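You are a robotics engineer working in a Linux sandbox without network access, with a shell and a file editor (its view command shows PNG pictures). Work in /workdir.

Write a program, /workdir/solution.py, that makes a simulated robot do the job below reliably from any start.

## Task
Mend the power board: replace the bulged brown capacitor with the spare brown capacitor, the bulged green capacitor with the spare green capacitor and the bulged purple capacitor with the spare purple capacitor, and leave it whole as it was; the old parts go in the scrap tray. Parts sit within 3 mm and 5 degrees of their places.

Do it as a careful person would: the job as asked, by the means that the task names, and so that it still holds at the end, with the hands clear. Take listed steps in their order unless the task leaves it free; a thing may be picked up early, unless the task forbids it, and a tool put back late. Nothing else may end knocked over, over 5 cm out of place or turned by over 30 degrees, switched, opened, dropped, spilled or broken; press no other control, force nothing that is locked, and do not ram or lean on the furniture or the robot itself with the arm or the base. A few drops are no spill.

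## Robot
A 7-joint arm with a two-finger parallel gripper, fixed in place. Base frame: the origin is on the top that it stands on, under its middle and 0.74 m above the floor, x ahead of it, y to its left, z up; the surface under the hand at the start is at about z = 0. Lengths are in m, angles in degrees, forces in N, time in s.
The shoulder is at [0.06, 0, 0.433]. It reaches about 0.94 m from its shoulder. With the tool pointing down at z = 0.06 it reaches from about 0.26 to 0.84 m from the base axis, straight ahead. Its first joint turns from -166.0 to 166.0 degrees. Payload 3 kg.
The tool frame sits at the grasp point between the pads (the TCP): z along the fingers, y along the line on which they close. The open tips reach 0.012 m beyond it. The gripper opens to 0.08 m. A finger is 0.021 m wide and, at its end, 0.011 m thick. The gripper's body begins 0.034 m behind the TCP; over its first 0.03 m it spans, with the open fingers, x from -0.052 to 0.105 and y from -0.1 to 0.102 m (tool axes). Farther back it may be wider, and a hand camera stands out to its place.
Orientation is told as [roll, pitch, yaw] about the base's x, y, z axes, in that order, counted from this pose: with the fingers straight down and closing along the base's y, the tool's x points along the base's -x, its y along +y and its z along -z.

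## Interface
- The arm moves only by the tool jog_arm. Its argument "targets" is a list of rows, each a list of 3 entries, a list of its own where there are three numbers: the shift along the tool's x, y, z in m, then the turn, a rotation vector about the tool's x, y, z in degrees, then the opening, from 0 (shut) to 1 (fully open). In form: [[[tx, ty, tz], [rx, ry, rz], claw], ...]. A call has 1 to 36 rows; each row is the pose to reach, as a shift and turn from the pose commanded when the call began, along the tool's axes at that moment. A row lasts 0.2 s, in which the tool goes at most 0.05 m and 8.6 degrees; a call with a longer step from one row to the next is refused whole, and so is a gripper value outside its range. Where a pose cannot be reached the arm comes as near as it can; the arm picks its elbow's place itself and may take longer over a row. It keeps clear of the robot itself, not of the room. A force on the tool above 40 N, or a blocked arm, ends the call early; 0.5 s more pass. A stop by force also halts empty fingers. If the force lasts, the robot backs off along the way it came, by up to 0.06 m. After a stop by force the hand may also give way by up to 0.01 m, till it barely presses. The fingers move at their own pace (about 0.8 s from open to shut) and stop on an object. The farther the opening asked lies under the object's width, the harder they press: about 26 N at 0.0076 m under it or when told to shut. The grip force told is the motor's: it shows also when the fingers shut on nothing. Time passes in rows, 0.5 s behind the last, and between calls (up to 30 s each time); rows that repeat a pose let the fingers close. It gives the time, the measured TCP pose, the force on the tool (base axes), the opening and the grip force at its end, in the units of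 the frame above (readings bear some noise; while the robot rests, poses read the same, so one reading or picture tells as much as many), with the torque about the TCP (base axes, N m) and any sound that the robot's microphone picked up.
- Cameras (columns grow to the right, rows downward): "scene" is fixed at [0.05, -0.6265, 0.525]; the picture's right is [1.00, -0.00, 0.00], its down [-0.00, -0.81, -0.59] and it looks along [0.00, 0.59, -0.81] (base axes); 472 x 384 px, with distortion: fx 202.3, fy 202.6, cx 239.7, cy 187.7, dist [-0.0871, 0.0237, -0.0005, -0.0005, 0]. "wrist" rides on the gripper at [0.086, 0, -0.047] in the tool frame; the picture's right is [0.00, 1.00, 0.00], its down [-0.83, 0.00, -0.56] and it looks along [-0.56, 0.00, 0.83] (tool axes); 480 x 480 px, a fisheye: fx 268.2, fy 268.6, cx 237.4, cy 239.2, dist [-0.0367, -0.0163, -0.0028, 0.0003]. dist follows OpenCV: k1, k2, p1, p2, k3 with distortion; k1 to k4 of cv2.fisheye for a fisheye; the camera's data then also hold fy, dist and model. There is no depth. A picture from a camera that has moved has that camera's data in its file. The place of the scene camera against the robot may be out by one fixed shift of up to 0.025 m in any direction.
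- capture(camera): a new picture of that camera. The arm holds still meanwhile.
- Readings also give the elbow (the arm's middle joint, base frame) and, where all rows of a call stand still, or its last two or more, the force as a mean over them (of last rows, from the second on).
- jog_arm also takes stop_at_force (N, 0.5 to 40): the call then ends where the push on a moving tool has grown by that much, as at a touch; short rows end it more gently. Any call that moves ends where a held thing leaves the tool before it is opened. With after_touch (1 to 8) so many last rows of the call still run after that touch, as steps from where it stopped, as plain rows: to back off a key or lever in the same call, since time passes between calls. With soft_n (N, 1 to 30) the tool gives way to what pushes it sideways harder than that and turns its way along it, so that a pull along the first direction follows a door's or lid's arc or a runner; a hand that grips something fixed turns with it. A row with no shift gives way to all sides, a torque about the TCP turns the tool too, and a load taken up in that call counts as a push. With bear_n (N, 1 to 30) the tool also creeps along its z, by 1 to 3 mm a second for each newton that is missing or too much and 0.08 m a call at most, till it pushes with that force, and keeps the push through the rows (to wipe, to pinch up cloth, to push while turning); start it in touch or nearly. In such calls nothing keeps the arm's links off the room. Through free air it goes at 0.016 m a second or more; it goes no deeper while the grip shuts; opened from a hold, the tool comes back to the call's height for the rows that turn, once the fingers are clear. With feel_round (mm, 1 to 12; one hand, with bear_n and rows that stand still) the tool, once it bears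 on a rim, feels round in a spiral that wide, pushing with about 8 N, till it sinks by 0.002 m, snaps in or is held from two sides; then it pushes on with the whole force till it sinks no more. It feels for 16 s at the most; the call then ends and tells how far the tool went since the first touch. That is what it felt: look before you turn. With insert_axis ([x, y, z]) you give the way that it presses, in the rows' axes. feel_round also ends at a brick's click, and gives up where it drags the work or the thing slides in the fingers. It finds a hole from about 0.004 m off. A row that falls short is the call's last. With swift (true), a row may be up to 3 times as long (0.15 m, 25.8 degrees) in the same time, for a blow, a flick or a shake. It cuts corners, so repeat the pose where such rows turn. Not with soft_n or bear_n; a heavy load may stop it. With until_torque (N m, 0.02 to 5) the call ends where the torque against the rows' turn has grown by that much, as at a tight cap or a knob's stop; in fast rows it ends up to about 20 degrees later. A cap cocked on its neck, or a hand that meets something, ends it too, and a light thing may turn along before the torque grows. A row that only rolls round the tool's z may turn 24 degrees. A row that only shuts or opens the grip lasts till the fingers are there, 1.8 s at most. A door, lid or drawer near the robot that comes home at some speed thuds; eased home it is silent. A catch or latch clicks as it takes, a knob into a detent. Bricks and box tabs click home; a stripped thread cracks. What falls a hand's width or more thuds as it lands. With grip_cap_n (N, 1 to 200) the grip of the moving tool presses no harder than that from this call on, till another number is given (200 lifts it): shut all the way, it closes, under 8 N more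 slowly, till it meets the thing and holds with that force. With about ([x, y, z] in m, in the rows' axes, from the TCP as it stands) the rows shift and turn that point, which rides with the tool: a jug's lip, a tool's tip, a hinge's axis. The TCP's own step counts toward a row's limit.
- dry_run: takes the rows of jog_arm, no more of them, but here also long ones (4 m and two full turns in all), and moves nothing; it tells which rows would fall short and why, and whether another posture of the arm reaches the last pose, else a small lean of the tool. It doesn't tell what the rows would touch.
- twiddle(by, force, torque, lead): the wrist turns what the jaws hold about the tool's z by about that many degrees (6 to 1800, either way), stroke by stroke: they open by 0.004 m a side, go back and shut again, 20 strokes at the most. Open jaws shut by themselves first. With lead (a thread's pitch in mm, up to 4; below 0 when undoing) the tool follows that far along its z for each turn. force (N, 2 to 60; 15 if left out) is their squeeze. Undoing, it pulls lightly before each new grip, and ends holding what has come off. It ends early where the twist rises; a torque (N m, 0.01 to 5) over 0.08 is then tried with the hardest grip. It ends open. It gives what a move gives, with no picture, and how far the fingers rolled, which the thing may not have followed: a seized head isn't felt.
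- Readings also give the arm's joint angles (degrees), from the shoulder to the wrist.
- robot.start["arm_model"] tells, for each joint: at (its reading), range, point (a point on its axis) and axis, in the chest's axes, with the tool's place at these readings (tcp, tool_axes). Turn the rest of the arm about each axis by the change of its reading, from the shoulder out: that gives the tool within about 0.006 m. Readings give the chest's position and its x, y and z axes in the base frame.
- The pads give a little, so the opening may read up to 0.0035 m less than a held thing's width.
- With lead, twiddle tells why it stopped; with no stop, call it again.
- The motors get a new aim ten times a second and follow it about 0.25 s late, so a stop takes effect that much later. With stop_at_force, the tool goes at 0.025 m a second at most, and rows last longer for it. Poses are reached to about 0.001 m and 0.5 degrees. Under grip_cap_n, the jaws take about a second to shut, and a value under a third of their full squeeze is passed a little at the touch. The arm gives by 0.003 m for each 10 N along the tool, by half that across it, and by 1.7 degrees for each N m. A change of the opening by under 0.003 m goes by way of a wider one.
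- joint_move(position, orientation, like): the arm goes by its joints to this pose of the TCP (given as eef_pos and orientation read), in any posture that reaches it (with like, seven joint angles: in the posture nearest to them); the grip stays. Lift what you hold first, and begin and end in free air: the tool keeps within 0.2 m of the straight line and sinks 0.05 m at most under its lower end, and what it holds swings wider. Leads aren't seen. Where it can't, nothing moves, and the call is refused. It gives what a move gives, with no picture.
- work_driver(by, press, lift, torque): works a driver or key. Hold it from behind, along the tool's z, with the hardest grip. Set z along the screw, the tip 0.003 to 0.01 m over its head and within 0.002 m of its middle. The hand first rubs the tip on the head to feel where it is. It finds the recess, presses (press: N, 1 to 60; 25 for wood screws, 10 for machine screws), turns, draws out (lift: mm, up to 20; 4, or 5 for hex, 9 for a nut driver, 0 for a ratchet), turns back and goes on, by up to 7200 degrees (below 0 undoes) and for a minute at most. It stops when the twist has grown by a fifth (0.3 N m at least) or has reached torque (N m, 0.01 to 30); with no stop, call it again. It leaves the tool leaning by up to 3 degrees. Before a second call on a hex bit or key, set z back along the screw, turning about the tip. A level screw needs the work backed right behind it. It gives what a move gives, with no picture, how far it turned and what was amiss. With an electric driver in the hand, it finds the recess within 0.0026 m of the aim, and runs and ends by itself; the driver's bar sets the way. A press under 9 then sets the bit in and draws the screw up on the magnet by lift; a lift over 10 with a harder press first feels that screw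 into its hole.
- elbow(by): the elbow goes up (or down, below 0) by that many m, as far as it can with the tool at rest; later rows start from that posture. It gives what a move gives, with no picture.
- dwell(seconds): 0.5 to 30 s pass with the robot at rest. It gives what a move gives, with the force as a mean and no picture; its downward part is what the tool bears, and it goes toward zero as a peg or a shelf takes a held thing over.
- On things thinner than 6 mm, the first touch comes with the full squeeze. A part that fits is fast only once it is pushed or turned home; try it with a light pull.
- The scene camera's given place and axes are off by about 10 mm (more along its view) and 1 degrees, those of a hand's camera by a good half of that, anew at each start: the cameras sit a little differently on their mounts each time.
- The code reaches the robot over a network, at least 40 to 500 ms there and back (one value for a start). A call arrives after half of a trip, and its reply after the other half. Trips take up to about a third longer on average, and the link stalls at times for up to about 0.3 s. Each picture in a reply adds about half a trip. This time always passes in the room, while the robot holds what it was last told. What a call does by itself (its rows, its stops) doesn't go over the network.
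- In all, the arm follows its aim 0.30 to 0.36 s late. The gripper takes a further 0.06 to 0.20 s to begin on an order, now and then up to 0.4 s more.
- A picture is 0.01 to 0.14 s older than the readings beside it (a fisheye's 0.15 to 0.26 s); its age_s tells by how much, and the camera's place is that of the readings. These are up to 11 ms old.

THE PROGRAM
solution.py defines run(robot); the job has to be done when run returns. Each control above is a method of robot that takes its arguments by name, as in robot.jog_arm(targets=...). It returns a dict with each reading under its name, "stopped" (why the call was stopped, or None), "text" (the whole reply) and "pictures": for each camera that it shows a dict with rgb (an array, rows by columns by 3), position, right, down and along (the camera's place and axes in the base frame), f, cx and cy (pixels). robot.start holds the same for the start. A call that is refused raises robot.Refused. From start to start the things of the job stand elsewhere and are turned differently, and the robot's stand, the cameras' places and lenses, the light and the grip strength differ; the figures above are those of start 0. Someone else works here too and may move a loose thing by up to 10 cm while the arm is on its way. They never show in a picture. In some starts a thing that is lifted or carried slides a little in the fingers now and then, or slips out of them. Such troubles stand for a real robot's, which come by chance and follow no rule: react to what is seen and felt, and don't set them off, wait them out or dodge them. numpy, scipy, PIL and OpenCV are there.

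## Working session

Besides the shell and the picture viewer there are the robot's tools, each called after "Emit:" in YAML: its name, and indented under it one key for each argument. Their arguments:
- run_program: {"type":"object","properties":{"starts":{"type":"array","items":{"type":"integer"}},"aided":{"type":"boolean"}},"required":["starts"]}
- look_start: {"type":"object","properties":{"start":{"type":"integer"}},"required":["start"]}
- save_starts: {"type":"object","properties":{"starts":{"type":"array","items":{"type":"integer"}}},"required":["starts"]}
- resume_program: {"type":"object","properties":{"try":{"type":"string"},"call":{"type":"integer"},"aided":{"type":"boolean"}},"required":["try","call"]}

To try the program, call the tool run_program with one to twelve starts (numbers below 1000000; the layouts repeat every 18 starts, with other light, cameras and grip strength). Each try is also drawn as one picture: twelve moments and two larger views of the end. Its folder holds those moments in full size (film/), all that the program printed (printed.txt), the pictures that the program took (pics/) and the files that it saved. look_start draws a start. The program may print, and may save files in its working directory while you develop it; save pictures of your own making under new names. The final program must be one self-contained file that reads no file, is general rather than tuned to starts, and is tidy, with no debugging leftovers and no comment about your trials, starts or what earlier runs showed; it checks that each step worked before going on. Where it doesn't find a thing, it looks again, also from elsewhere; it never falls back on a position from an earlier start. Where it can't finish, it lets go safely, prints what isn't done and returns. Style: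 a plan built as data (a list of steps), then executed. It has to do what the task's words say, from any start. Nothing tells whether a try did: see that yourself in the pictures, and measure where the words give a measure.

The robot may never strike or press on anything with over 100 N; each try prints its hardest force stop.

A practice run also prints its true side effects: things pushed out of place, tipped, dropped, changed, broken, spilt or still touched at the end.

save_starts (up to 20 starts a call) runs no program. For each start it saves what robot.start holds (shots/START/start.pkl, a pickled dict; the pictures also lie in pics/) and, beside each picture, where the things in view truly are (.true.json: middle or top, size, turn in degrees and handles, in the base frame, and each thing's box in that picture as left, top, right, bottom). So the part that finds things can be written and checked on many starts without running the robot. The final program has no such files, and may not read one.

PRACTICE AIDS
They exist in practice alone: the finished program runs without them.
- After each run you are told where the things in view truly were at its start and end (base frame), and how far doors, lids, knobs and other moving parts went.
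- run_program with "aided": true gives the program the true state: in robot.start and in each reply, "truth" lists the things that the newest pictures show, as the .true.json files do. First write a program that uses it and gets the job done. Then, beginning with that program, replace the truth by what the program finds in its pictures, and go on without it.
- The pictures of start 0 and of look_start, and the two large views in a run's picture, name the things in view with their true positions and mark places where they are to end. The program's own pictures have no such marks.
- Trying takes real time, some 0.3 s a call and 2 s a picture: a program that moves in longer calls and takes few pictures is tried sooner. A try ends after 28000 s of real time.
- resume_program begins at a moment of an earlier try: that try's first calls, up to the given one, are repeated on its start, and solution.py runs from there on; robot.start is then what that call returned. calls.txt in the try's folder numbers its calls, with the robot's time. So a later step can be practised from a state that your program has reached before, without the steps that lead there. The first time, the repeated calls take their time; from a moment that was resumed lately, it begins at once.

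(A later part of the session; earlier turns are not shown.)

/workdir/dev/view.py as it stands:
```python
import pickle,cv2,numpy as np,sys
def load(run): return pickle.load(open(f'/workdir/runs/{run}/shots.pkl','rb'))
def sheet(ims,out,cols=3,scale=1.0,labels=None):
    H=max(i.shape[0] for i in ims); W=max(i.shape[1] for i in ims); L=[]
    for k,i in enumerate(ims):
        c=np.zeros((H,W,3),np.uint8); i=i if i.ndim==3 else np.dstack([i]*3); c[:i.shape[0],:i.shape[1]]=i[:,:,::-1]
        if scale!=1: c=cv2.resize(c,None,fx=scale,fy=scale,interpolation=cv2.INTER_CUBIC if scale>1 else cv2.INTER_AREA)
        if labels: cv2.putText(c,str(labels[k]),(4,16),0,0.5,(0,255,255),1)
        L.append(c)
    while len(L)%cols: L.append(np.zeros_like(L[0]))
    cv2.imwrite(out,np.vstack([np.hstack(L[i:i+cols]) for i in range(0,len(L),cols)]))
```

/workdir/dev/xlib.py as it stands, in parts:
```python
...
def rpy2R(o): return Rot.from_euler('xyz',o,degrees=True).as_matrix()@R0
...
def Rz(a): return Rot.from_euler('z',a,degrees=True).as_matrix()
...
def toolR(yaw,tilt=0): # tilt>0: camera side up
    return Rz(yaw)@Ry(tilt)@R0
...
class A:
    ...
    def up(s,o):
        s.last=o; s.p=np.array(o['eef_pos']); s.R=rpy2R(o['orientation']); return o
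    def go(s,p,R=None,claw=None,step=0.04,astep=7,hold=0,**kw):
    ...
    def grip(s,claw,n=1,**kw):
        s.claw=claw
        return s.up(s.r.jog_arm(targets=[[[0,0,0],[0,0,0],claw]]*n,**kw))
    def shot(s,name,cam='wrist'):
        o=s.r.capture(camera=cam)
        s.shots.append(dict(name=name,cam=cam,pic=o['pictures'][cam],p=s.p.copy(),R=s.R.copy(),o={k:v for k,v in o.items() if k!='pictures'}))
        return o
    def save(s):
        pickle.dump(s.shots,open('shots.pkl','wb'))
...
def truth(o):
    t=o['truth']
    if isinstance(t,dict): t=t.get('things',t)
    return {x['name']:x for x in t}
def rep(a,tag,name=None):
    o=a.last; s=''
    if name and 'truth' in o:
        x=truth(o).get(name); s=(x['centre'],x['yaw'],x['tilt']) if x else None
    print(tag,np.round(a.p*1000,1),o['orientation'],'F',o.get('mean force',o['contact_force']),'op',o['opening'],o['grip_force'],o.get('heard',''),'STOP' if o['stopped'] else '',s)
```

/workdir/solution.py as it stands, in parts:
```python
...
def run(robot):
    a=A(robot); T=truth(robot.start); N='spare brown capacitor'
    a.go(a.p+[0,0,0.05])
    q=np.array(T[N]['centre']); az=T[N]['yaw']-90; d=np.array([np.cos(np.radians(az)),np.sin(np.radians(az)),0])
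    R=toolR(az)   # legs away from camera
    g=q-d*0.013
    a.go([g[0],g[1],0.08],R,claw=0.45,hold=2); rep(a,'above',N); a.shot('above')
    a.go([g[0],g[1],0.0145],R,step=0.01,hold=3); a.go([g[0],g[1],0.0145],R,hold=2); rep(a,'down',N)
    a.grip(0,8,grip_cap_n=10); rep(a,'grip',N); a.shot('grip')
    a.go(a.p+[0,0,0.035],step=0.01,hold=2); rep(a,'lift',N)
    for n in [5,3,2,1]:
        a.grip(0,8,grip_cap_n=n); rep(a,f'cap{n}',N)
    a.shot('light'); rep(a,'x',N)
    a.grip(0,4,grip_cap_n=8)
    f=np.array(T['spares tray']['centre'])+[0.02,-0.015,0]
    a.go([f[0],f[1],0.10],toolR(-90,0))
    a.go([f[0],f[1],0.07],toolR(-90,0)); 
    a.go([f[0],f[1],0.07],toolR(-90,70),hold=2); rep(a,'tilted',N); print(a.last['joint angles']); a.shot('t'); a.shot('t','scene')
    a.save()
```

Emit:
run_program:
  starts: [9]
  aided: true

```text
start 9: the program ran to its end; ended at 39 s after 19 calls; force stops 1, the hardest at 45 N; side effects: rc new brown is still touched; picture: runs/005_start9/film.png
truly, at the start (base frame, m): dead power board middle [0.3, 0.088, 0.031], turned -4.0 degrees; spare brown capacitor middle [0.506, 0.004, 0.009], turned -36.0 degrees; spare green capacitor middle [0.576, 0.04, 0.023], turned -70.0 degrees; spare purple capacitor middle [0.457, -0.018, 0.006], turned -90.0 degrees; bulged brown capacitor middle [0.268, 0.054, 0.045], turned -4.0 degrees; bulged green capacitor middle [0.346, 0.086, 0.041], turned -4.0 degrees; bulged purple capacitor middle [0.377, 0.046, 0.039], turned -4.0 degrees; scrap top [0.525, 0.175, 0.004], turned 0.0 degrees; spares tray middle [0.607, 0.006, 0.007], turned 2.0 degrees
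truly, at the end (base frame, m): dead power board middle [0.3, 0.088, 0.031], turned -4.0 degrees; spare brown capacitor middle [0.627, -0.001, 0.05], turned 27.0 degrees; spare green capacitor middle [0.575, 0.044, 0.023], turned -72.0 degrees; spare purple capacitor middle [0.457, -0.018, 0.006], turned -90.0 degrees; bulged brown capacitor middle [0.268, 0.054, 0.045], turned -4.0 degrees; bulged green capacitor middle [0.346, 0.086, 0.041], turned -4.0 degrees; bulged purple capacitor middle [0.377, 0.046, 0.039], turned -4.0 degrees; scrap top [0.525, 0.175, 0.004], turned 0.0 degrees; spares tray middle [0.606, 0.008, 0.007], turned 0.0 degrees; scrap tray middle [0.525, 0.175, 0.014], turned 0.0 degrees; yellow screen cloth middle [0.949, 0.051, 0.019]; dust blower middle [0.735, 0.313, 0.059], turned 180.0 degrees; swab tube middle [0.805, 0.313, 0.047], turned 0.0 degrees; repair leaflet middle [0.481, 0.37, 0.133], turned -5.0 degrees; dusting brush middle [0.73, 0.383, 0.065], turned 180.0 degrees; screen spray middle [0.8, 0.383, 0.062], turned 0.0 degrees
above [514.1  14.2  80.4] [0.0, -0.1, -126.0] F [0.32, -0.37, -0.31] op 0.036 0.1   ([0.506, 0.004, 0.009], -36.0, 90)
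stopped stopped in row 3: the force on the tool passed its limit at 45 N (the readings are from after the stop); the commanded pose is now the measured one
down [516.5  14.6  24. ] [1.8, 0.8, -126.0] F [-4.31, -0.01, 39.11] op 0.0357 0.1  STOP ([0.506, 0.004, 0.009], -36.0, 90)
grip [517.7  14.5  24.4] [1.5, 0.8, -126.0] F [-0.25, -0.09, 2.43] op 0.0158 8.1   ([0.509, 0.001, 0.009], -36.0, 90)
lift [517.   14.8  59.3] [1.4, 0.7, -126.0] F [0.09, 0.21, -0.03] op 0.0158 8.8   ([0.508, 0.002, 0.044], -36.0, 90)
cap5 [516.9  14.8  59.2] [1.4, 0.7, -126.0] F [0.01, 0.07, -0.07] op 0.0161 5.3   ([0.508, 0.002, 0.044], -36.0, 90)
cap3 [517.   14.8  59.1] [1.4, 0.7, -126.0] F [0.08, -0.12, -0.05] op 0.0162 2.9   ([0.508, 0.002, 0.044], -36.0, 90)
cap2 [517.   14.8  59.1] [1.4, 0.7, -126.0] F [0.12, 0.1, 0.02] op 0.0162 3.3   ([0.508, 0.002, 0.044], -36.0, 90)
cap1 [517.   14.8  59.1] [1.4, 0.7, -126.0] F [-0.06, 0.01, -0.05] op 0.0162 2.8   ([0.508, 0.002, 0.044], -36.0, 90)
x [517.   14.8  59.1] [1.4, 0.7, -126.0] F [-0.06, 0.01, -0.05] op 0.0162 2.8   ([0.508, 0.002, 0.044], -36.0, 90)
tilted [626.8  -9.5  70.1] [-0.1, 70.1, -90.3] F [0.14, -0.01, -0.11] op 0.016 6.4   ([0.627, -0.001, 0.05], 27.0, 21)
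[-40.6, 63.3, 25.2, 96.5, 44.1, 65.9, 33.6]
```

```bash
cd /workdir/dev; cat > e4.py <<'E'
def run(robot):
    a=A(robot); T=truth(robot.start); N='spare brown capacitor'
    a.go(a.p+[0,0,0.05])
    q=np.array(T[N]['centre']); az=T[N]['yaw']-90; d=np.array([np.cos(np.radians(az)),np.sin(np.radians(az)),0])
    R=toolR(az)   # legs away from camera
    g=q-d*0.012
    a.go([g[0],g[1],0.08],R,claw=0.45,hold=2); rep(a,'above',N); a.shot('above')
    a.go([g[0],g[1],0.0145],R,step=0.01,hold=3); a.go([g[0],g[1],0.0145],R,hold=2); rep(a,'down',N)
    a.grip(0,8,grip_cap_n=10); rep(a,'grip',N); a.shot('grip')
    C=a.R.T@(g+[0,0,0]-a.p); P=a.R.T@(q+d*0.019-a.p); print(C,P)
    a.go(a.p+[0,0,0.06],step=0.01,hold=2); rep(a,'lift',N)
    f=np.array(T['spares tray']['centre'])+[0.02,-0.015,0]
    a.go([f[0],f[1],0.08],toolR(-90,0))
    a.go([f[0],f[1],0.06],toolR(-90,70),hold=2); rep(a,'tilted',N); print(a.last['joint angles']); a.shot('t'); a.shot('t','scene')
    a.grip(0,6,grip_cap_n=4)
    a.go(a.p+[0,0,-0.02],toolR(-90,70),step=0.001,stop_at_force=2); rep(a,'touch',N)
    Pw=a.p+a.R@P; L=np.linalg.norm(P-C); print(Pw,L)
    Pw[2]=0.013
    for t,al in [(70,20),(70,10),(70,0),(60,0),(50,0),(40,0),(30,0),(20,0),(10,0),(0,0)]:
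        R=toolR(-90,t); Cw=Pw+(L-0.0012)*np.array([0,np.sin(np.radians(al)),np.cos(np.radians(al))])
        a.go(Cw-R@C,R,step=0.002,astep=3,hold=2); rep(a,f'piv {t} {al}',N)
    a.grip(0,4,grip_cap_n=20); rep(a,'firm',N)
    a.go(a.p+[0,0,0.02],hold=2); rep(a,'up',N); a.shot('up')
    a.save()
E
cat xlib.py e4.py > ../solution.py
```

```text
(no output)
```

Emit:
run_program:
  starts: [11]
  aided: true

```text
start 11: the program ran to its end; ended at 53 s after 27 calls; force stops 0; side effects: rc new brown is still touched; picture: runs/006_start11/film.png
truly, at the start (base frame, m): dead power board middle [0.319, 0.103, 0.031], turned -24.0 degrees; spare brown capacitor middle [0.697, 0.046, 0.009], turned 122.0 degrees; spare green capacitor middle [0.669, -0.079, 0.008], turned 161.0 degrees; spare purple capacitor middle [0.348, -0.067, 0.006], turned 156.0 degrees; bulged brown capacitor middle [0.277, 0.082, 0.045], turned -24.0 degrees; bulged green capacitor middle [0.362, 0.087, 0.041], turned -24.0 degrees; bulged purple capacitor middle [0.378, 0.038, 0.039], turned -24.0 degrees; scrap top [0.591, 0.143, 0.004], turned -19.0 degrees; scrap tray middle [0.591, 0.143, 0.014], turned -19.0 degrees; spares tray middle [0.552, -0.025, 0.007], turned -2.0 degrees; repair leaflet middle [0.471, 0.385, 0.133], turned 1.0 degrees; dust blower middle [0.735, 0.313, 0.059], turned 180.0 degrees; dusting brush middle [0.73, 0.383, 0.065], turned 180.0 degrees; swab tube middle [0.805, 0.313, 0.047], turned 0.0 degrees; screen spray middle [0.8, 0.383, 0.062], turned 0.0 degrees
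truly, at the end (base frame, m): dead power board middle [0.319, 0.103, 0.031], turned -24.0 degrees; spare brown capacitor middle [0.568, -0.059, 0.061], turned 0.0 degrees; spare green capacitor middle [0.669, -0.079, 0.008], turned 161.0 degrees; spare purple capacitor middle [0.348, -0.067, 0.006], turned 156.0 degrees; bulged brown capacitor middle [0.277, 0.082, 0.045], turned -24.0 degrees; bulged green capacitor middle [0.362, 0.087, 0.041], turned -24.0 degrees; bulged purple capacitor middle [0.378, 0.038, 0.039], turned -24.0 degrees; spares tray middle [0.551, -0.033, 0.007], turned -3.0 degrees; scrap tray middle [0.591, 0.143, 0.014], turned -19.0 degrees; yellow screen cloth middle [0.949, 0.051, 0.019]; swab tube middle [0.805, 0.313, 0.047], turned 0.0 degrees; repair leaflet middle [0.471, 0.385, 0.133], turned 1.0 degrees
above [686.4  39.3  79.4] [-0.2, 0.1, 32.2] F [0.55, 0.03, -0.18] op 0.0354 0.0   ([0.697, 0.046, 0.009], 122.0, 90)
down [686.1  39.9  14.4] [-0.2, 0.2, 32.2] F [-0.02, -0.16, 0.06] op 0.0354 0.0   ([0.697, 0.046, 0.009], 122.0, 90)
grip [686.1  39.8  14.3] [-0.2, 0.2, 32.2] F [-0.02, -0.11, 0.13] op 0.017 8.9   ([0.697, 0.046, 0.009], 122.0, 90)
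[-0.00054591 -0.00050157  0.00529991] [-0.03154553 -0.00061016  0.00519208]
lift [686.5  38.2  74.5] [0.2, 0.3, 32.2] F [0.08, 0.17, 0.02] op 0.017 9.1   ([0.697, 0.045, 0.069], 122.0, 90)
tilted [570.4 -40.4  59.1] [-0.5, 70.1, -90.6] F [0.51, -0.01, 0.38] op 0.017 8.5   ([0.57, -0.04, 0.046], -9.0, 20)
[-31.9, 57.2, 9.1, 103.0, 54.9, 74.0, 22.4]
touch [569.8 -41.5  44.7] [-0.5, 70.1, -90.6] F [-0.8, -0.2, 0.7] op 0.0174 5.6  STOP ([0.57, -0.041, 0.031], -9.0, 20)
[ 0.56908322 -0.04735341  0.01327271] 0.030999999999999993
piv 70 20 [569.5 -41.8  44.7] [0.9, 70.0, -89.2] F [0.11, 1.43, 3.7] op 0.0174 5.3   ([0.57, -0.041, 0.031], -9.0, 20)
piv 70 10 [570.2 -46.8  44.1] [-1.0, 69.8, -90.9] F [0.39, 1.74, 4.61] op 0.0174 5.4   ([0.57, -0.046, 0.031], -9.0, 20)
piv 70 0 [568.4 -52.2  44.5] [0.3, 70.0, -89.7] F [-0.18, 0.24, -0.1] op 0.0174 5.7   ([0.568, -0.051, 0.032], -9.0, 20)
piv 60 0 [570.1 -51.1  45.6] [0.2, 59.8, -89.9] F [-0.21, -0.26, -0.26] op 0.0174 5.2   ([0.57, -0.052, 0.033], -8.0, 30)
piv 50 0 [570.1 -52.7  46.5] [-0.5, 50.2, -90.2] F [-0.01, -0.42, -0.24] op 0.0174 5.6   ([0.57, -0.056, 0.034], -7.0, 40)
piv 40 0 [569.4 -50.1  46.7] [0.5, 40.1, -89.6] F [-0.05, 0.15, 0.06] op 0.0174 5.0   ([0.57, -0.055, 0.035], -6.0, 50)
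piv 30 0 [570.4 -48.8  47.7] [0.0, 29.8, -90.1] F [0.08, 0.18, -0.01] op 0.0174 5.0   ([0.57, -0.056, 0.037], -5.0, 60)
piv 20 0 [569.3 -49.4  48.7] [0.0, 19.9, -90.2] F [0.43, -0.04, 0.32] op 0.0174 5.1   ([0.569, -0.059, 0.04], -4.0, 70)
piv 10 0 [569.7 -46.6  48.5] [0.0, 10.1, -90.1] F [0.04, -0.25, 0.11] op 0.0174 5.4   ([0.57, -0.057, 0.041], -2.0, 80)
piv 0 0 [569.8 -47.   47.7] [-0.1, 0.2, -89.7] F [-0.1, -0.14, -0.17] op 0.0174 5.5   ([0.57, -0.059, 0.042], 0.0, 90)
firm [569.8 -47.   47.6] [-0.1, 0.2, -89.7] F [-0.36, -0.07, -0.08] op 0.0167 19.4   ([0.57, -0.059, 0.042], 0.0, 90)
up [567.8 -47.7  66.7] [-0.1, 0.2, -89.7] F [-0.12, 0.0, 0.35] op 0.0167 19.5   ([0.568, -0.059, 0.061], 0.0, 90)
```

```bash
cd /workdir/dev; cat >> view.py <<'E'
def ray(pic,uv):
    K=np.array([[pic['f'],0,pic['cx']],[0,pic['fy'],pic['cy']],[0,0,1]]); uv=np.array(uv,float).reshape(-1,1,2)
    n=(cv2.fisheye.undistortPoints(uv,K,np.array(pic['dist'],float)) if pic['model']=='fisheye' else cv2.undistortPoints(uv,K,np.array(pic['dist'],float))).reshape(-1,2)
    return n[:,:1]*pic['right']+n[:,1:]*pic['down']+pic['along']
def onz(pic,uv,z):
    d=ray(pic,uv); return pic['position']+d*((z-pic['position'][2])/d[:,2:])
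E
python3 - <<'E'
from view import *
np.set_printoptions(precision=4,suppress=True)
S=load('003_start4'); p=S[9]['pic']; g=cv2.cvtColor(p['rgb'],cv2.COLOR_RGB2GRAY).astype(float)
pts=[]
for u,v in [(271,156),(272,167),(279,250),(280,268),(286,349),(286,365)]:
    u,v=int(u/1.1),int(v/1.1); w=g[v-4:v+5,u-4:u+5]; w=np.clip(w.max()-w-30,0,None); yy,xx=np.mgrid[-4:5,-4:5]; pts.append((u+(w*xx).sum()/w.sum(),v+(w*yy).sum()/w.sum()))
print(onz(p,pts,0.013))
print(onz(p,np.array([(197,118),(335,112),(357,398),(219,410)])/1.1,0.013))
p=S[0]['pic']
for z in [0.09,0.1]: print('plate',onz(p,np.array([(291,122),(722,205),(325,0)])/1.6,z), onz(p,np.array([(295,143),(727,236)])/1.6,z-0.02))
for s in S[:10]:
    p=s['pic']
    if s['cam']=='wrist': print(s['R'].T@(p['position']-s['p']), s['R'].T@p['along'], s['R'].T@p['right'])
# plate from the scene pictures
for st,uv in [(0,[(161,126),(268,128)]),(3,[(112,208),(221,199)]),(4,[(171,294),(169,153)])]:
    p=pickle.load(open(f'../shots/{st}/start.pkl','rb'))['pictures']['scene']; print(st,onz(p,uv,0.1))
E
cat > e5.py <<'E'
def run(robot):
    a=A(robot); a.claw=0; N='bulged green capacitor'
    a.go(a.p+[0,0,0.04])
    f=np.array([0.603,-0.078,0]); ax=Rz(4)
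    def att(off,dy,tilt=0):
        T=truth(a.last); f=np.array(T['spares tray']['centre']); f[2]=0; fy=T['spares tray']['yaw']
        p=f+Rz(fy)@np.array([off[0],off[1],0])/1000+[0.0007,0,0]; R=toolR(fy+dy)
        a.go(p+[0,0,0.055],R,hold=2); a.go(p+[0,0,0.046],R,hold=2); a.go(p+[0,0,0.046],R,hold=2)
        a.go(p+[0,0,0.033],R,step=0.001,stop_at_force=4); rep(a,f'{off} {dy} {f} {fy}',N)
        z=a.p[2]
        a.go(a.p+[0,0,0.015],step=0.003,hold=1); print('      ',a.last.get('heard'),truth(a.last)['spares tray']['centre'])
    a.go([0.603,-0.078,0.10],toolR(4))
    for off,dy in [((0,0),0),((1.5,0),0),((3,0),0),((0,1.5),0),((0,3),0),((0,0),15),((0,0),30),((0,0),90),((0,0),180),((45,0),0),((-45,0),0),((22,0),0)]:
        att(off,dy)
E
cat xlib.py e5.py > ../solution.py; sed -n 17,22p ../runs/004_start4/calls.txt
```

```text
[[ 0.5604 -0.0755  0.013 ]
 [ 0.5651 -0.0751  0.013 ]
 [ 0.5984 -0.0725  0.013 ]
 [ 0.6054 -0.0719  0.013 ]
 [ 0.6378 -0.0694  0.013 ]
 [ 0.6448 -0.0688  0.013 ]]
[[ 0.5412 -0.107   0.013 ]
 [ 0.5374 -0.047   0.013 ]
 [ 0.6628 -0.0368  0.013 ]
 [ 0.667  -0.0971  0.013 ]]
plate [[ 0.1444 -0.124   0.09  ]
 [ 0.1176  0.2186  0.09  ]
 [-0.0042 -0.1323  0.09  ]] [[ 0.1497 -0.1236  0.07  ]
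 [ 0.1336  0.2417  0.07  ]]
plate [[ 0.1512 -0.1207  0.1   ]
 [ 0.1255  0.2073  0.1   ]
 [ 0.009  -0.1286  0.1   ]] [[ 0.1557 -0.1205  0.08  ]
 [ 0.1403  0.2303  0.08  ]]
[ 0.0864  0.0003 -0.0463] [-0.5637  0.0003  0.826 ] [-0.0003  1.0001 -0.0005]
[ 0.0867  0.0004 -0.0464] [-0.5647  0.0006  0.8253] [-0.0006  1.0001 -0.0011]
[ 0.0871  0.0012 -0.047 ] [-0.5623 -0.0063  0.8269] [-0.0045  1.      0.0044]
[ 0.0871  0.0004 -0.0472] [-0.5641 -0.      0.8257] [-0.0007  1.     -0.0002]
[ 0.0868  0.0002 -0.0462] [-0.5644  0.0007  0.8255] [-0.0003  1.     -0.001 ]
[ 0.0872  0.0002 -0.047 ] [-0.5639  0.0011  0.8258] [ 0.0002  1.     -0.001 ]
[ 0.0867  0.0002 -0.0466] [-0.5644  0.0002  0.8256] [-0.0008  1.0001 -0.0008]
[ 0.0871  0.0004 -0.047 ] [-0.5638  0.0002  0.8258] [-0.0002  1.     -0.0004]
[ 0.0867 -0.0002 -0.0464] [-0.5641  0.0007  0.8257] [-0.0001  1.     -0.0009]
0 [[-0.2167 -0.0586  0.1   ]
 [ 0.1462 -0.0739  0.1   ]]
3 [[-0.1908 -0.0745  0.1   ]
 [ 0.1416 -0.1338  0.1   ]]
4 [[ 0.1597 -0.1265  0.1   ]
 [ 0.1385  0.5099  0.1   ]]
17 27.4 s jog_arm
18 29.0 s jog_arm
19 29.2 s capture
20 30.9 s jog_arm
21 32.4 s jog_arm
22 36.0 s jog_arm
```

Emit:
resume_program:
  try: "004_start4"
  call: 18
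  aided: true

```text
start 4: the program ran to its end; ended at 157 s after 74 calls; force stops 0; side effects: rc old green is still touched; picture: runs/007_start4/film.png
truly, at the start (base frame, m): dead power board middle [0.304, -0.046, 0.031], turned 8.0 degrees; spare brown capacitor middle [0.464, 0.087, 0.009], turned -92.0 degrees; spare green capacitor middle [0.538, -0.181, 0.008], turned -151.0 degrees; spare purple capacitor middle [0.458, -0.186, 0.006], turned 157.0 degrees; bulged brown capacitor middle [0.279, -0.085, 0.045], turned 8.0 degrees; bulged green capacitor middle [0.349, -0.038, 0.041], turned 8.0 degrees; bulged purple capacitor middle [0.388, -0.071, 0.039], turned 8.0 degrees; scrap top [0.569, 0.054, 0.004], turned -1.0 degrees; repair leaflet middle [0.478, 0.262, 0.133], turned 8.0 degrees; scrap tray middle [0.569, 0.054, 0.014], turned -1.0 degrees; dust blower middle [0.735, 0.213, 0.059], turned 180.0 degrees; dusting brush middle [0.73, 0.283, 0.065], turned 180.0 degrees; spares tray middle [0.603, -0.078, 0.007], turned 4.0 degrees; swab tube middle [0.805, 0.213, 0.047], turned 0.0 degrees; screen spray middle [0.8, 0.283, 0.062], turned 0.0 degrees; orange plug middle [0.216, 0.228, 0.009], turned 0.0 degrees
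truly, at the end (base frame, m): dead power board middle [0.304, -0.046, 0.031], turned 8.0 degrees; spare brown capacitor middle [0.464, 0.087, 0.009], turned -92.0 degrees; spare green capacitor middle [0.538, -0.181, 0.008], turned -151.0 degrees; spare purple capacitor middle [0.458, -0.186, 0.006], turned 157.0 degrees; bulged brown capacitor middle [0.279, -0.086, 0.045], turned 8.0 degrees; bulged green capacitor middle [0.619, -0.074, 0.089], turned -112.0 degrees; bulged purple capacitor middle [0.388, -0.071, 0.039], turned 8.0 degrees; scrap top [0.569, 0.054, 0.004], turned -1.0 degrees; spares tray middle [0.604, -0.078, 0.007], turned 4.0 degrees; scrap tray middle [0.569, 0.054, 0.014], turned -1.0 degrees; yellow screen cloth middle [0.949, -0.049, 0.019]; repair leaflet middle [0.478, 0.262, 0.133], turned 8.0 degrees
(0, 0) 0 [ 0.603 -0.078  0.   ] 4.0 [604.1 -77.3  36.6] [0.0, 0.3, 4.1] F [0.3, 0.6, 0.3] op 0.015 37.5  STOP ([0.603, -0.077, 0.024], 4.0, 0)
       None [0.603, -0.078, 0.007]
(1.5, 0) 0 [ 0.603 -0.078  0.   ] 4.0 [605.  -76.9  42.2] [-0.3, -0.2, 4.2] F [-0.2, -0.2, 0.1] op 0.015 38.1  STOP ([0.605, -0.077, 0.03], 4.0, 0)
       None [0.603, -0.078, 0.007]
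(3, 0) 0 [ 0.603 -0.078  0.   ] 4.0 [607.4 -77.6  42.6] [0.2, 0.0, 3.9] F [-0.3, 0.0, 0.2] op 0.015 38.2  STOP ([0.607, -0.078, 0.03], 3.0, 0)
       None [0.603, -0.078, 0.007]
(0, 1.5) 0 [ 0.603 -0.078  0.   ] 4.0 [604.  -76.4  42.6] [0.2, 0.1, 3.9] F [0.6, -0.1, 0.0] op 0.015 38.1  STOP ([0.603, -0.076, 0.03], 4.0, 0)
       None [0.604, -0.078, 0.007]
(0, 3) 0 [ 0.604 -0.078  0.   ] 4.0 [604.3 -74.7  42.5] [0.0, -0.4, 3.9] F [0.2, -0.2, 0.4] op 0.015 38.4  STOP ([0.604, -0.075, 0.03], 4.0, 0)
       None [0.604, -0.078, 0.007]
(0, 0) 15 [ 0.604 -0.078  0.   ] 4.0 [604.9 -77.6  41.1] [0.2, 0.0, 18.7] F [0.0, 0.5, 1.1] op 0.015 38.4  STOP ([0.604, -0.078, 0.029], 18.0, 0)
       None [0.604, -0.078, 0.007]
(0, 0) 30 [ 0.604 -0.078  0.   ] 4.0 [604.7 -77.9  42.2] [-0.2, 0.2, 34.5] F [0.2, -0.5, 0.4] op 0.015 37.6  STOP ([0.604, -0.078, 0.03], 34.0, 0)
       None [0.604, -0.078, 0.007]
(0, 0) 90 [ 0.604 -0.078  0.   ] 4.0 [604.  -78.   42.4] [0.0, -0.1, 94.0] F [0.5, -0.3, 0.4] op 0.015 37.8  STOP ([0.604, -0.079, 0.03], 94.0, 0)
       None [0.604, -0.078, 0.007]
(0, 0) 180 [ 0.604 -0.078  0.   ] 4.0 [605.6 -77.3  42.4] [0.3, 0.0, -175.9] F [0.1, -0.3, 1.0] op 0.015 38.1  STOP ([0.606, -0.077, 0.03], -176.0, 0)
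       None [0.604, -0.078, 0.007]
(45, 0) 0 [ 0.604 -0.078  0.   ] 4.0 [620.6 -75.9  56.6] [0.4, 0.1, -112.8] F [0.0, -0.3, 0.1] op 0.015 38.0   ([0.621, -0.075, 0.044], -113.0, 0)
       None [0.604, -0.078, 0.007]
(-45, 0) 0 [ 0.604 -0.078  0.   ] 4.0 [619.  -74.6  71. ] [1.0, -0.3, -111.8] F [0.4, 0.3, -0.3] op 0.015 38.0   ([0.619, -0.074, 0.059], -112.0, 1)
       None [0.604, -0.078, 0.007]
(22, 0) 0 [ 0.604 -0.078  0.   ] 4.0 [618.8 -74.5  85.7] [1.1, -0.8, -111.8] F [0.1, -0.4, 1.0] op 0.015 37.8   ([0.619, -0.074, 0.073], -112.0, 1)
       None [0.604, -0.078, 0.007]
```

```bash
cd /workdir/dev; head -12 ../runs/006_start11/calls.txt; python3 - <<'E'
from xlib import *
np.set_printoptions(precision=4,suppress=True)
for s in range(0,18,3):
    st=pickle.load(open(f'../shots/{s}/start.pkl','rb')); p=st['pictures']['wrist']; R=rpy2R(st['orientation'])
    print(R.T@(p['position']-st['eef_pos']),R.T@p['along'],R.T@p['right'],p['f'],p['fy'],p['cx'],p['cy'],p['dist'])
E
cat > e6.py <<'E'
def run(robot):
    a=A(robot); a.claw=0; N='spare brown capacitor'
    C=np.array([-0.0005,-0.0005,0.0053]); P=np.array([-0.0315,-0.0006,0.0052]); L=0.031
    b=np.array([0.319,0.103,0]); by=-24; B=Rz(by); yaw=by-90; u=B@np.array([0,1.,0])
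    S=b+B@np.array([0.045,-0.062,0.03])
    a.go([0.55,0.0,0.12],toolR(-40,20))
    R=toolR(yaw,80)
    a.go(S+[0,0,0.07]-R@P,R,hold=2); rep(a,'over',N); print(a.last['joint angles'])
    a.go(S+[0,0,0.005]-R@P,R,hold=2); rep(a,'near',N);  a.shot('t'); a.shot('t','scene')
    a.grip(0,6,grip_cap_n=4)
    a.go(a.p+[0,0,-0.01],R,step=0.001,stop_at_force=2); rep(a,'touch',N)
    Pw=a.p+a.R@P; print(Pw)
    Pw[2]=0.03
    for t,al in [(80,10),(80,5),(80,0),(70,0),(60,0),(50,0),(40,0),(30,0),(20,0),(10,0),(0,0)]:
        R=toolR(yaw,t); Cw=Pw+(L-0.0012)*(np.sin(np.radians(al))*u+np.array([0,0,np.cos(np.radians(al))]))
        a.go(Cw-R@C,R,step=0.002,astep=3,hold=2); rep(a,f'piv {t} {al}',N); print('     Fu',np.dot(a.last['mean force'],u).round(2),a.last['torque'])
    a.grip(0,4,grip_cap_n=20); rep(a,'firm',N)
    a.go(a.p+[0,0,0.02],hold=2); rep(a,'up',N); a.shot('up')
    a.save()
E
cat xlib.py e6.py > ../solution.py
```

```text
1 1.2 s jog_arm
2 4.1 s jog_arm
3 4.2 s capture
4 7.2 s jog_arm
5 8.6 s jog_arm
6 12.3 s jog_arm
7 12.4 s capture
8 15.0 s jog_arm
9 19.5 s jog_arm
10 22.9 s jog_arm
11 23.1 s capture
12 23.4 s capture
[ 0.0871  0.0003 -0.0467] [-0.5625  0.001   0.8268] [ 0.0014  1.     -0.0003] 268.2 268.6 237.4 239.2 [-0.0367 -0.0163 -0.0028  0.0003]
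[ 0.0866  0.0007 -0.0469] [-0.5621 -0.0016  0.8272] [-0.0025  1.      0.0002] 268.2 268.6 237.4 239.2 [-0.0367 -0.0163 -0.0028  0.0003]
[ 0.0874 -0.0007 -0.0469] [-0.5629  0.0011  0.8265] [-0.0002  1.     -0.0015] 268.2 268.6 237.4 239.2 [-0.0367 -0.0163 -0.0028  0.0003]
[ 0.0854  0.0017 -0.0471] [-0.563   0.0006  0.8264] [ 0.0003  1.     -0.0006] 268.2 268.6 237.4 239.2 [-0.0367 -0.0163 -0.0028  0.0003]
[ 0.0871  0.0009 -0.0468] [-0.564  -0.0002  0.8258] [0.0005 1.     0.0006] 268.2 268.6 237.4 239.2 [-0.0367 -0.0163 -0.0028  0.0003]
[ 0.0871  0.0004 -0.047 ] [-0.5627 -0.0005  0.8267] [-0.0014  1.     -0.0004] 268.2 268.6 237.4 239.2 [-0.0367 -0.0163 -0.0028  0.0003]
```

Emit:
resume_program:
  try: "006_start11"
  call: 8
  aided: true

```text
start 11: the program ran to its end; ended at 54 s after 21 calls; force stops 0; side effects: rc new brown is still touched; picture: runs/008_start11/film.png
truly, at the start (base frame, m): dead power board middle [0.319, 0.103, 0.031], turned -24.0 degrees; spare brown capacitor middle [0.697, 0.046, 0.009], turned 122.0 degrees; spare green capacitor middle [0.669, -0.079, 0.008], turned 161.0 degrees; spare purple capacitor middle [0.348, -0.067, 0.006], turned 156.0 degrees; bulged brown capacitor middle [0.277, 0.082, 0.045], turned -24.0 degrees; bulged green capacitor middle [0.362, 0.087, 0.041], turned -24.0 degrees; bulged purple capacitor middle [0.378, 0.038, 0.039], turned -24.0 degrees; scrap top [0.591, 0.143, 0.004], turned -19.0 degrees; scrap tray middle [0.591, 0.143, 0.014], turned -19.0 degrees; spares tray middle [0.552, -0.025, 0.007], turned -2.0 degrees; repair leaflet middle [0.471, 0.385, 0.133], turned 1.0 degrees; dust blower middle [0.735, 0.313, 0.059], turned 180.0 degrees; dusting brush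 middle [0.73, 0.383, 0.065], turned 180.0 degrees; swab tube middle [0.805, 0.313, 0.047], turned 0.0 degrees; screen spray middle [0.8, 0.383, 0.062], turned 0.0 degrees
truly, at the end (base frame, m): dead power board middle [0.319, 0.103, 0.031], turned -24.0 degrees; spare brown capacitor middle [0.328, 0.017, 0.079], turned -25.0 degrees; spare green capacitor middle [0.669, -0.079, 0.008], turned 161.0 degrees; spare purple capacitor middle [0.348, -0.067, 0.006], turned 156.0 degrees; bulged brown capacitor middle [0.277, 0.082, 0.045], turned -24.0 degrees; bulged green capacitor middle [0.362, 0.087, 0.041], turned -24.0 degrees; bulged purple capacitor middle [0.378, 0.038, 0.039], turned -24.0 degrees; scrap top [0.591, 0.143, 0.004], turned -19.0 degrees; spares tray middle [0.552, -0.025, 0.007], turned -2.0 degrees; scrap tray middle [0.591, 0.143, 0.014], turned -19.0 degrees; repair leaflet middle [0.471, 0.385, 0.133], turned 1.0 degrees; pink plug middle [0.111, 0.328, 0.009], turned 0.0 degrees
over [336.9  29.1 133.5] [-1.2, 80.1, -115.2] F [0.03, 0.13, 0.14] op 0.0171 8.9   ([0.338, 0.032, 0.12], -34.0, 10)
[-38.9, 34.5, 3.2, 155.6, 79.9, 76.3, -9.6]
near [333.1  29.7  67.3] [1.6, 79.9, -112.4] F [0.22, -0.26, -0.96] op 0.0171 8.7   ([0.334, 0.032, 0.054], -34.0, 10)
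touch [332.5  27.4  62. ] [-1.1, 79.9, -115.1] F [-0.6, -0.4, 1.4] op 0.0173 5.0  STOP ([0.334, 0.03, 0.049], -34.0, 10)
[0.3316895  0.02731927 0.03007843]
piv 80 10 [332.6  27.4  61.9] [-1.1, 79.9, -115.1] F [0.06, -0.11, 4.16] op 0.0173 5.2   ([0.334, 0.03, 0.049], -34.0, 10)
     Fu -0.08 [0.02, 0.01, 0.0]
piv 80 5 [330.   24.4  59.9] [2.5, 80.1, -111.4] F [1.43, 0.12, 3.94] op 0.0173 4.0   ([0.332, 0.029, 0.049], -34.0, 5)
     Fu 0.69 [0.03, -0.01, 0.01]
piv 80 0 [330.5  23.3  59.9] [-0.9, 80.1, -115.3] F [-0.14, 0.14, 0.42] op 0.0173 4.3   ([0.332, 0.027, 0.049], -34.0, 5)
     Fu 0.07 [-0.01, -0.01, 0.02]
piv 70 0 [330.2  21.5  62.5] [0.6, 70.0, -113.0] F [-0.43, -0.22, -0.05] op 0.0173 4.4   ([0.331, 0.024, 0.051], -33.0, 15)
     Fu -0.38 [0.02, 0.0, 0.01]
piv 60 0 [330.6  23.2  63.1] [-0.4, 59.8, -114.6] F [-0.16, -0.25, -0.16] op 0.0173 4.6   ([0.331, 0.024, 0.051], -33.0, 25)
     Fu -0.29 [0.0, 0.04, 0.05]
piv 50 0 [330.6  24.   64. ] [0.4, 50.1, -113.5] F [-0.15, -0.13, 0.1] op 0.0173 4.3   ([0.33, 0.023, 0.052], -32.0, 35)
     Fu -0.18 [0.0, 0.02, -0.01]
piv 40 0 [330.4  24.   64. ] [-0.4, 40.1, -114.4] F [-0.25, 0.09, -0.09] op 0.0173 4.5   ([0.329, 0.021, 0.053], -31.0, 45)
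     Fu -0.02 [0.0, 0.0, -0.01]
piv 30 0 [331.3  25.9  64.9] [0.1, 30.0, -113.8] F [-0.2, -0.28, -0.08] op 0.0173 4.0   ([0.329, 0.021, 0.054], -30.0, 55)
     Fu -0.34 [-0.01, 0.01, 0.0]
piv 20 0 [331.8  26.4  64.9] [-0.1, 19.8, -114.0] F [-0.05, -0.12, -0.06] op 0.0173 4.3   ([0.329, 0.02, 0.055], -28.0, 65)
     Fu -0.13 [0.0, -0.03, -0.01]
piv 10 0 [332.6  26.5  65.4] [-0.2, 10.2, -114.2] F [-0.07, -0.32, -0.14] op 0.0173 4.4   ([0.329, 0.018, 0.057], -27.0, 74)
     Fu -0.32 [0.0, 0.04, 0.03]
piv 0 0 [332.   27.   64.9] [0.1, 0.0, -114.2] F [0.16, -0.2, 0.02] op 0.0173 4.1   ([0.328, 0.018, 0.058], -25.0, 85)
     Fu -0.12 [0.01, 0.04, 0.01]
firm [331.9  27.   64.9] [0.1, 0.0, -114.2] F [0.08, -0.03, -0.01] op 0.0171 19.1   ([0.328, 0.018, 0.058], -25.0, 85)
up [332.   26.1  85.3] [0.1, 0.0, -114.2] F [-0.32, -0.06, 0.3] op 0.0171 19.4   ([0.328, 0.017, 0.079], -25.0, 85)
```

```bash
cd /workdir/dev; cat >> xlib.py <<'E'
def path(a,poses,**kw):
    rows=[[list(a.R.T@(p-a.p)),list(Rot.from_matrix(a.R.T@R).as_rotvec(degrees=True)),a.claw] for p,R in poses]
    return a.up(a.r.jog_arm(targets=rows,**kw))
E
cat > e7.py <<'E'
def run(robot):
    a=A(robot); a.claw=0; N='spare brown capacitor'
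    C=np.array([-0.0005,-0.0005,0.0053]); P=np.array([-0.0315,-0.0006,0.0052]); L=0.031
    by=-24; B=Rz(by); yaw=by-90; u=B@np.array([0,1.,0]); dn=np.array([0,0,-1.])
    R=toolR(yaw,80)
    a.go(a.p+[0,0,-0.01],R,step=0.001,stop_at_force=2); rep(a,'touch',N)
    a.grip(0,6,grip_cap_n=5); rep(a,'cap',N)
    Pw=a.p+a.R@P; print(Pw)
    def pose(t,al,L):
        R=toolR(yaw,t); return Pw+L*(np.sin(np.radians(al))*u+np.array([0,0,np.cos(np.radians(al))]))-R@C,R
    path(a,[(a.p,a.R)]*5,bear_n=2.5,insert_axis=list(a.R.T@dn)); rep(a,'bear',N); print(a.last['text'])
    def seg(lst):
        p0=pose(*lst[0],L)[0]; d=np.array([0,0,a.p[2]-p0[2]])
        path(a,[(pose(*x,L)[0]+d,pose(*x,L)[1]) for x in lst[1:]],bear_n=2.5,insert_axis=list(a.R.T@dn)); rep(a,f'piv {lst[-1]}',N); print('     Fu',np.dot(a.last['contact_force'],u).round(2))
    seg([(80,10-k) for k in range(13)])
    for t in [80,60,40,20]:
        seg([(t-2*k,-2) for k in range(11)])
    a.grip(0,4,grip_cap_n=25); rep(a,'firm',N)
    for k in range(3):
        path(a,[(a.p+B@np.array([0.0004*j,0,0]),a.R) for j in range(1,8)],bear_n=5); rep(a,'drag',N)
        a.up(robot.dwell(seconds=0.5)); rep(a,'   ',N)
    a.go(a.p+[0,0,0.02],hold=2); rep(a,'up',N); a.shot('up')
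    a.save()
E
cat xlib.py e7.py > ../solution.py; sed -n 8,16p ../runs/008_start11/calls.txt
```

```text
8 14.8 s jog_arm
9 17.9 s jog_arm
10 21.9 s jog_arm
11 23.6 s jog_arm
12 23.8 s capture
13 24.1 s capture
14 26.2 s jog_arm
15 28.6 s jog_arm
16 30.1 s jog_arm
```

Emit:
resume_program:
  try: "008_start11"
  call: 11
  aided: true

```text
start 11: the program ran to its end; ended at 58 s after 17 calls; force stops 0; side effects: rc new brown is still touched; picture: runs/009_start11/film.png
truly, at the start (base frame, m): dead power board middle [0.319, 0.103, 0.031], turned -24.0 degrees; spare brown capacitor middle [0.697, 0.046, 0.009], turned 122.0 degrees; spare green capacitor middle [0.669, -0.079, 0.008], turned 161.0 degrees; spare purple capacitor middle [0.348, -0.067, 0.006], turned 156.0 degrees; bulged brown capacitor middle [0.277, 0.082, 0.045], turned -24.0 degrees; bulged green capacitor middle [0.362, 0.087, 0.041], turned -24.0 degrees; bulged purple capacitor middle [0.378, 0.038, 0.039], turned -24.0 degrees; scrap top [0.591, 0.143, 0.004], turned -19.0 degrees; scrap tray middle [0.591, 0.143, 0.014], turned -19.0 degrees; spares tray middle [0.552, -0.025, 0.007], turned -2.0 degrees; repair leaflet middle [0.471, 0.385, 0.133], turned 1.0 degrees; dust blower middle [0.735, 0.313, 0.059], turned 180.0 degrees; dusting brush middle [0.73, 0.383, 0.065], turned 180.0 degrees; swab tube middle [0.805, 0.313, 0.047], turned 0.0 degrees; screen spray middle [0.8, 0.383, 0.062], turned 0.0 degrees
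truly, at the end (base frame, m): dead power board middle [0.319, 0.103, 0.031], turned -24.0 degrees; spare brown capacitor middle [0.333, 0.01, 0.056], turned -25.0 degrees; spare green capacitor middle [0.669, -0.079, 0.008], turned 161.0 degrees; spare purple capacitor middle [0.348, -0.067, 0.006], turned 156.0 degrees; bulged brown capacitor middle [0.277, 0.082, 0.045], turned -24.0 degrees; bulged green capacitor middle [0.362, 0.087, 0.041], turned -24.0 degrees; bulged purple capacitor middle [0.378, 0.038, 0.039], turned -24.0 degrees; scrap top [0.591, 0.143, 0.004], turned -19.0 degrees; spares tray middle [0.552, -0.025, 0.007], turned -2.0 degrees; scrap tray middle [0.591, 0.143, 0.014], turned -19.0 degrees; purple plug middle [0.146, 0.328, 0.009], turned 0.0 degrees; repair leaflet middle [0.471, 0.385, 0.133], turned 1.0 degrees; pink plug middle [0.111, 0.328, 0.009], turned 0.0 degrees
touch [332.5  27.1  62. ] [-0.3, 79.8, -114.3] F [0.2, 0.8, -0.1] op 0.0171 8.6  STOP ([0.334, 0.031, 0.049], -34.0, 8)
cap [332.5  27.1  62. ] [-0.3, 79.8, -114.3] F [0.1, 0.19, 0.73] op 0.0176 4.4   ([0.334, 0.031, 0.049], -34.0, 8)
[0.33173761 0.02693566 0.03007757]
bear [332.5  27.1  62. ] [-0.3, 79.8, -114.4] F [-0.15, 0.0, 2.24] op 0.0176 5.5   ([0.334, 0.031, 0.049], -34.0, 8)
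t: 29.7
eef_pos: [0.3325, 0.0271, 0.062]
orientation: [-0.3, 79.8, -114.4]
contact_force: [-0.1, -0.5, 0.9]
mean force: [-0.15, 0.0, 2.24]
torque: [-0.01, 0.0, 0.01]
opening: 0.0176
grip_force: 5.5
joint angles: [-39.0, 49.9, 2.5, 146.4, 80.5, 74.7, -15.8]
elbow: [0.2903, -0.1803, 0.5735]
joints allow a turn about the tool's z of: [130.0, -190.0]
chest position: [-0.0, -0.0001, 0.433]
chest axes: [[1.0, 0.0, 0.0], [0.0, 1.0, 0.0], [0.0, 0.0, 1.0]]
piv (80, -2) [329.5  21.5  62.1] [-0.2, 79.9, -114.3] F [0.0, 0.7, 3.9] op 0.0176 5.4   ([0.331, 0.025, 0.049], -34.0, 8)
     Fu 0.64
piv (60, -2) [329.6  20.6  60.2] [1.0, 60.2, -113.0] F [-0.5, -0.1, -0.7] op 0.0176 4.6   ([0.33, 0.021, 0.047], -32.0, 24)
     Fu -0.29
piv (40, -2) [330.6  21.9  56.8] [-0.7, 39.9, -114.2] F [-0.2, 0.4, -0.1] op 0.0176 5.1   ([0.329, 0.018, 0.044], -30.0, 45)
     Fu 0.28
piv (20, -2) [331.1  23.9  51.9] [0.2, 20.2, -114.2] F [-0.7, -0.6, 0.5] op 0.0176 5.2   ([0.327, 0.016, 0.041], -28.0, 65)
     Fu -0.83
piv (0, -2) [331.2  25.2  45. ] [0.1, 0.1, -114.1] F [0.4, 0.2, 0.7] op 0.0176 5.5   ([0.326, 0.014, 0.038], -25.0, 85)
     Fu 0.35
firm [331.2  25.1  45. ] [0.0, 0.1, -114.1] F [0.11, 0.25, -0.12] op 0.0166 24.4   ([0.326, 0.014, 0.038], -25.0, 85)
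drag [333.   23.8  44.8] [-0.1, 0.1, -114.2] F [-2.0, 0.3, 4.0] op 0.0166 24.0   ([0.328, 0.013, 0.038], -25.0, 85)
    [333.4  23.6  44.8] [0.0, 0.1, -114.1] F [-0.7, 0.18, 3.61] op 0.0166 24.2   ([0.329, 0.013, 0.038], -25.0, 85)
drag [335.3  22.6  44.7] [-0.1, 0.1, -114.1] F [-1.1, 1.4, 6.7] op 0.0166 24.0   ([0.33, 0.012, 0.038], -25.0, 85)
    [335.7  22.2  44.7] [0.0, 0.1, -114.1] F [-0.88, 0.01, 6.04] op 0.0166 24.1   ([0.331, 0.012, 0.038], -25.0, 85)
drag [337.6  21.9  44.6] [-0.1, 0.0, -114.1] F [-2.2, -0.7, 4.7] op 0.0166 24.2   ([0.333, 0.011, 0.038], -25.0, 85)
    [338.2  22.3  45. ] [0.0, 0.0, -114.1] F [-1.33, -0.38, 4.02] op 0.0166 24.4   ([0.333, 0.011, 0.038], -25.0, 85)
up [338.2  21.2  63.4] [0.1, 0.1, -114.1] F [-0.03, -0.03, 0.55] op 0.0166 23.9   ([0.333, 0.01, 0.056], -25.0, 85)
```

```bash
cd /workdir/dev; cat > e8.py <<'E'
def run(robot):
    a=A(robot); a.claw=0; N='spare brown capacitor'
    C=np.array([-0.0005,-0.0005,0.0053]); P=np.array([-0.0315,-0.0006,0.0052]); L=0.031
    b=np.array([0.319,0.103,0]); by=-24; B=Rz(by); yaw=by+90; u=B@np.array([0,1.,0]); Z=np.array([0,0,1.])
    E=b+B@np.array([0.02,-0.07,0])
    R=toolR(yaw,0)
    def rp(tag): rep(a,tag,N); print('      C rel edge',(np.array([np.dot(a.p+a.R@C-E,u),(a.p+a.R@C)[2]])*1000).round(1),'Fu',np.dot(a.last['contact_force'],u).round(1))
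    def to(du,z,**k): a.go(E+u*du+Z*z-R@C,R,**k)
    to(-0.04,0.10); to(-0.04,0.03,hold=2); rp('out'); a.shot('a')
    to(-0.04,0.005,step=0.001,stop_at_force=3); rp('floor')
    to(-0.04,0.017,hold=2); rp('low')
    to(-0.016,0.017,step=0.001,stop_at_force=3); rp('in');  a.shot('a'); a.shot('a','scene')
    to(-0.016,0.005,step=0.001,stop_at_force=3); rp('plate')
    to(-0.016,0.017,hold=2)
    to(-0.016,0.025,step=0.001,stop_at_force=2); rp('ceiling')
    a.grip(0,6,grip_cap_n=5); rp('cap')
    h=0.016; r=0.009; ze=(a.p+a.R@C)[2]+r
    for al in [80,70,60,50,40,30,20,10,0]:
        s,c=np.sin(np.radians(al)),np.cos(np.radians(al))
        to(-h*s-r*c,ze+h*c-r*s+0.0016*(al<5),step=0.001,stop_at_force=8,hold=2); rp(f'al {al}')
    a.grip(0,4,grip_cap_n=25); rp('firm')
    a.go(a.p-u*0.005+Z*0.01,hold=2); rp('up'); a.shot('up')
    a.save()
E
cat xlib.py e8.py > ../solution.py
```

```text
(no output)
```

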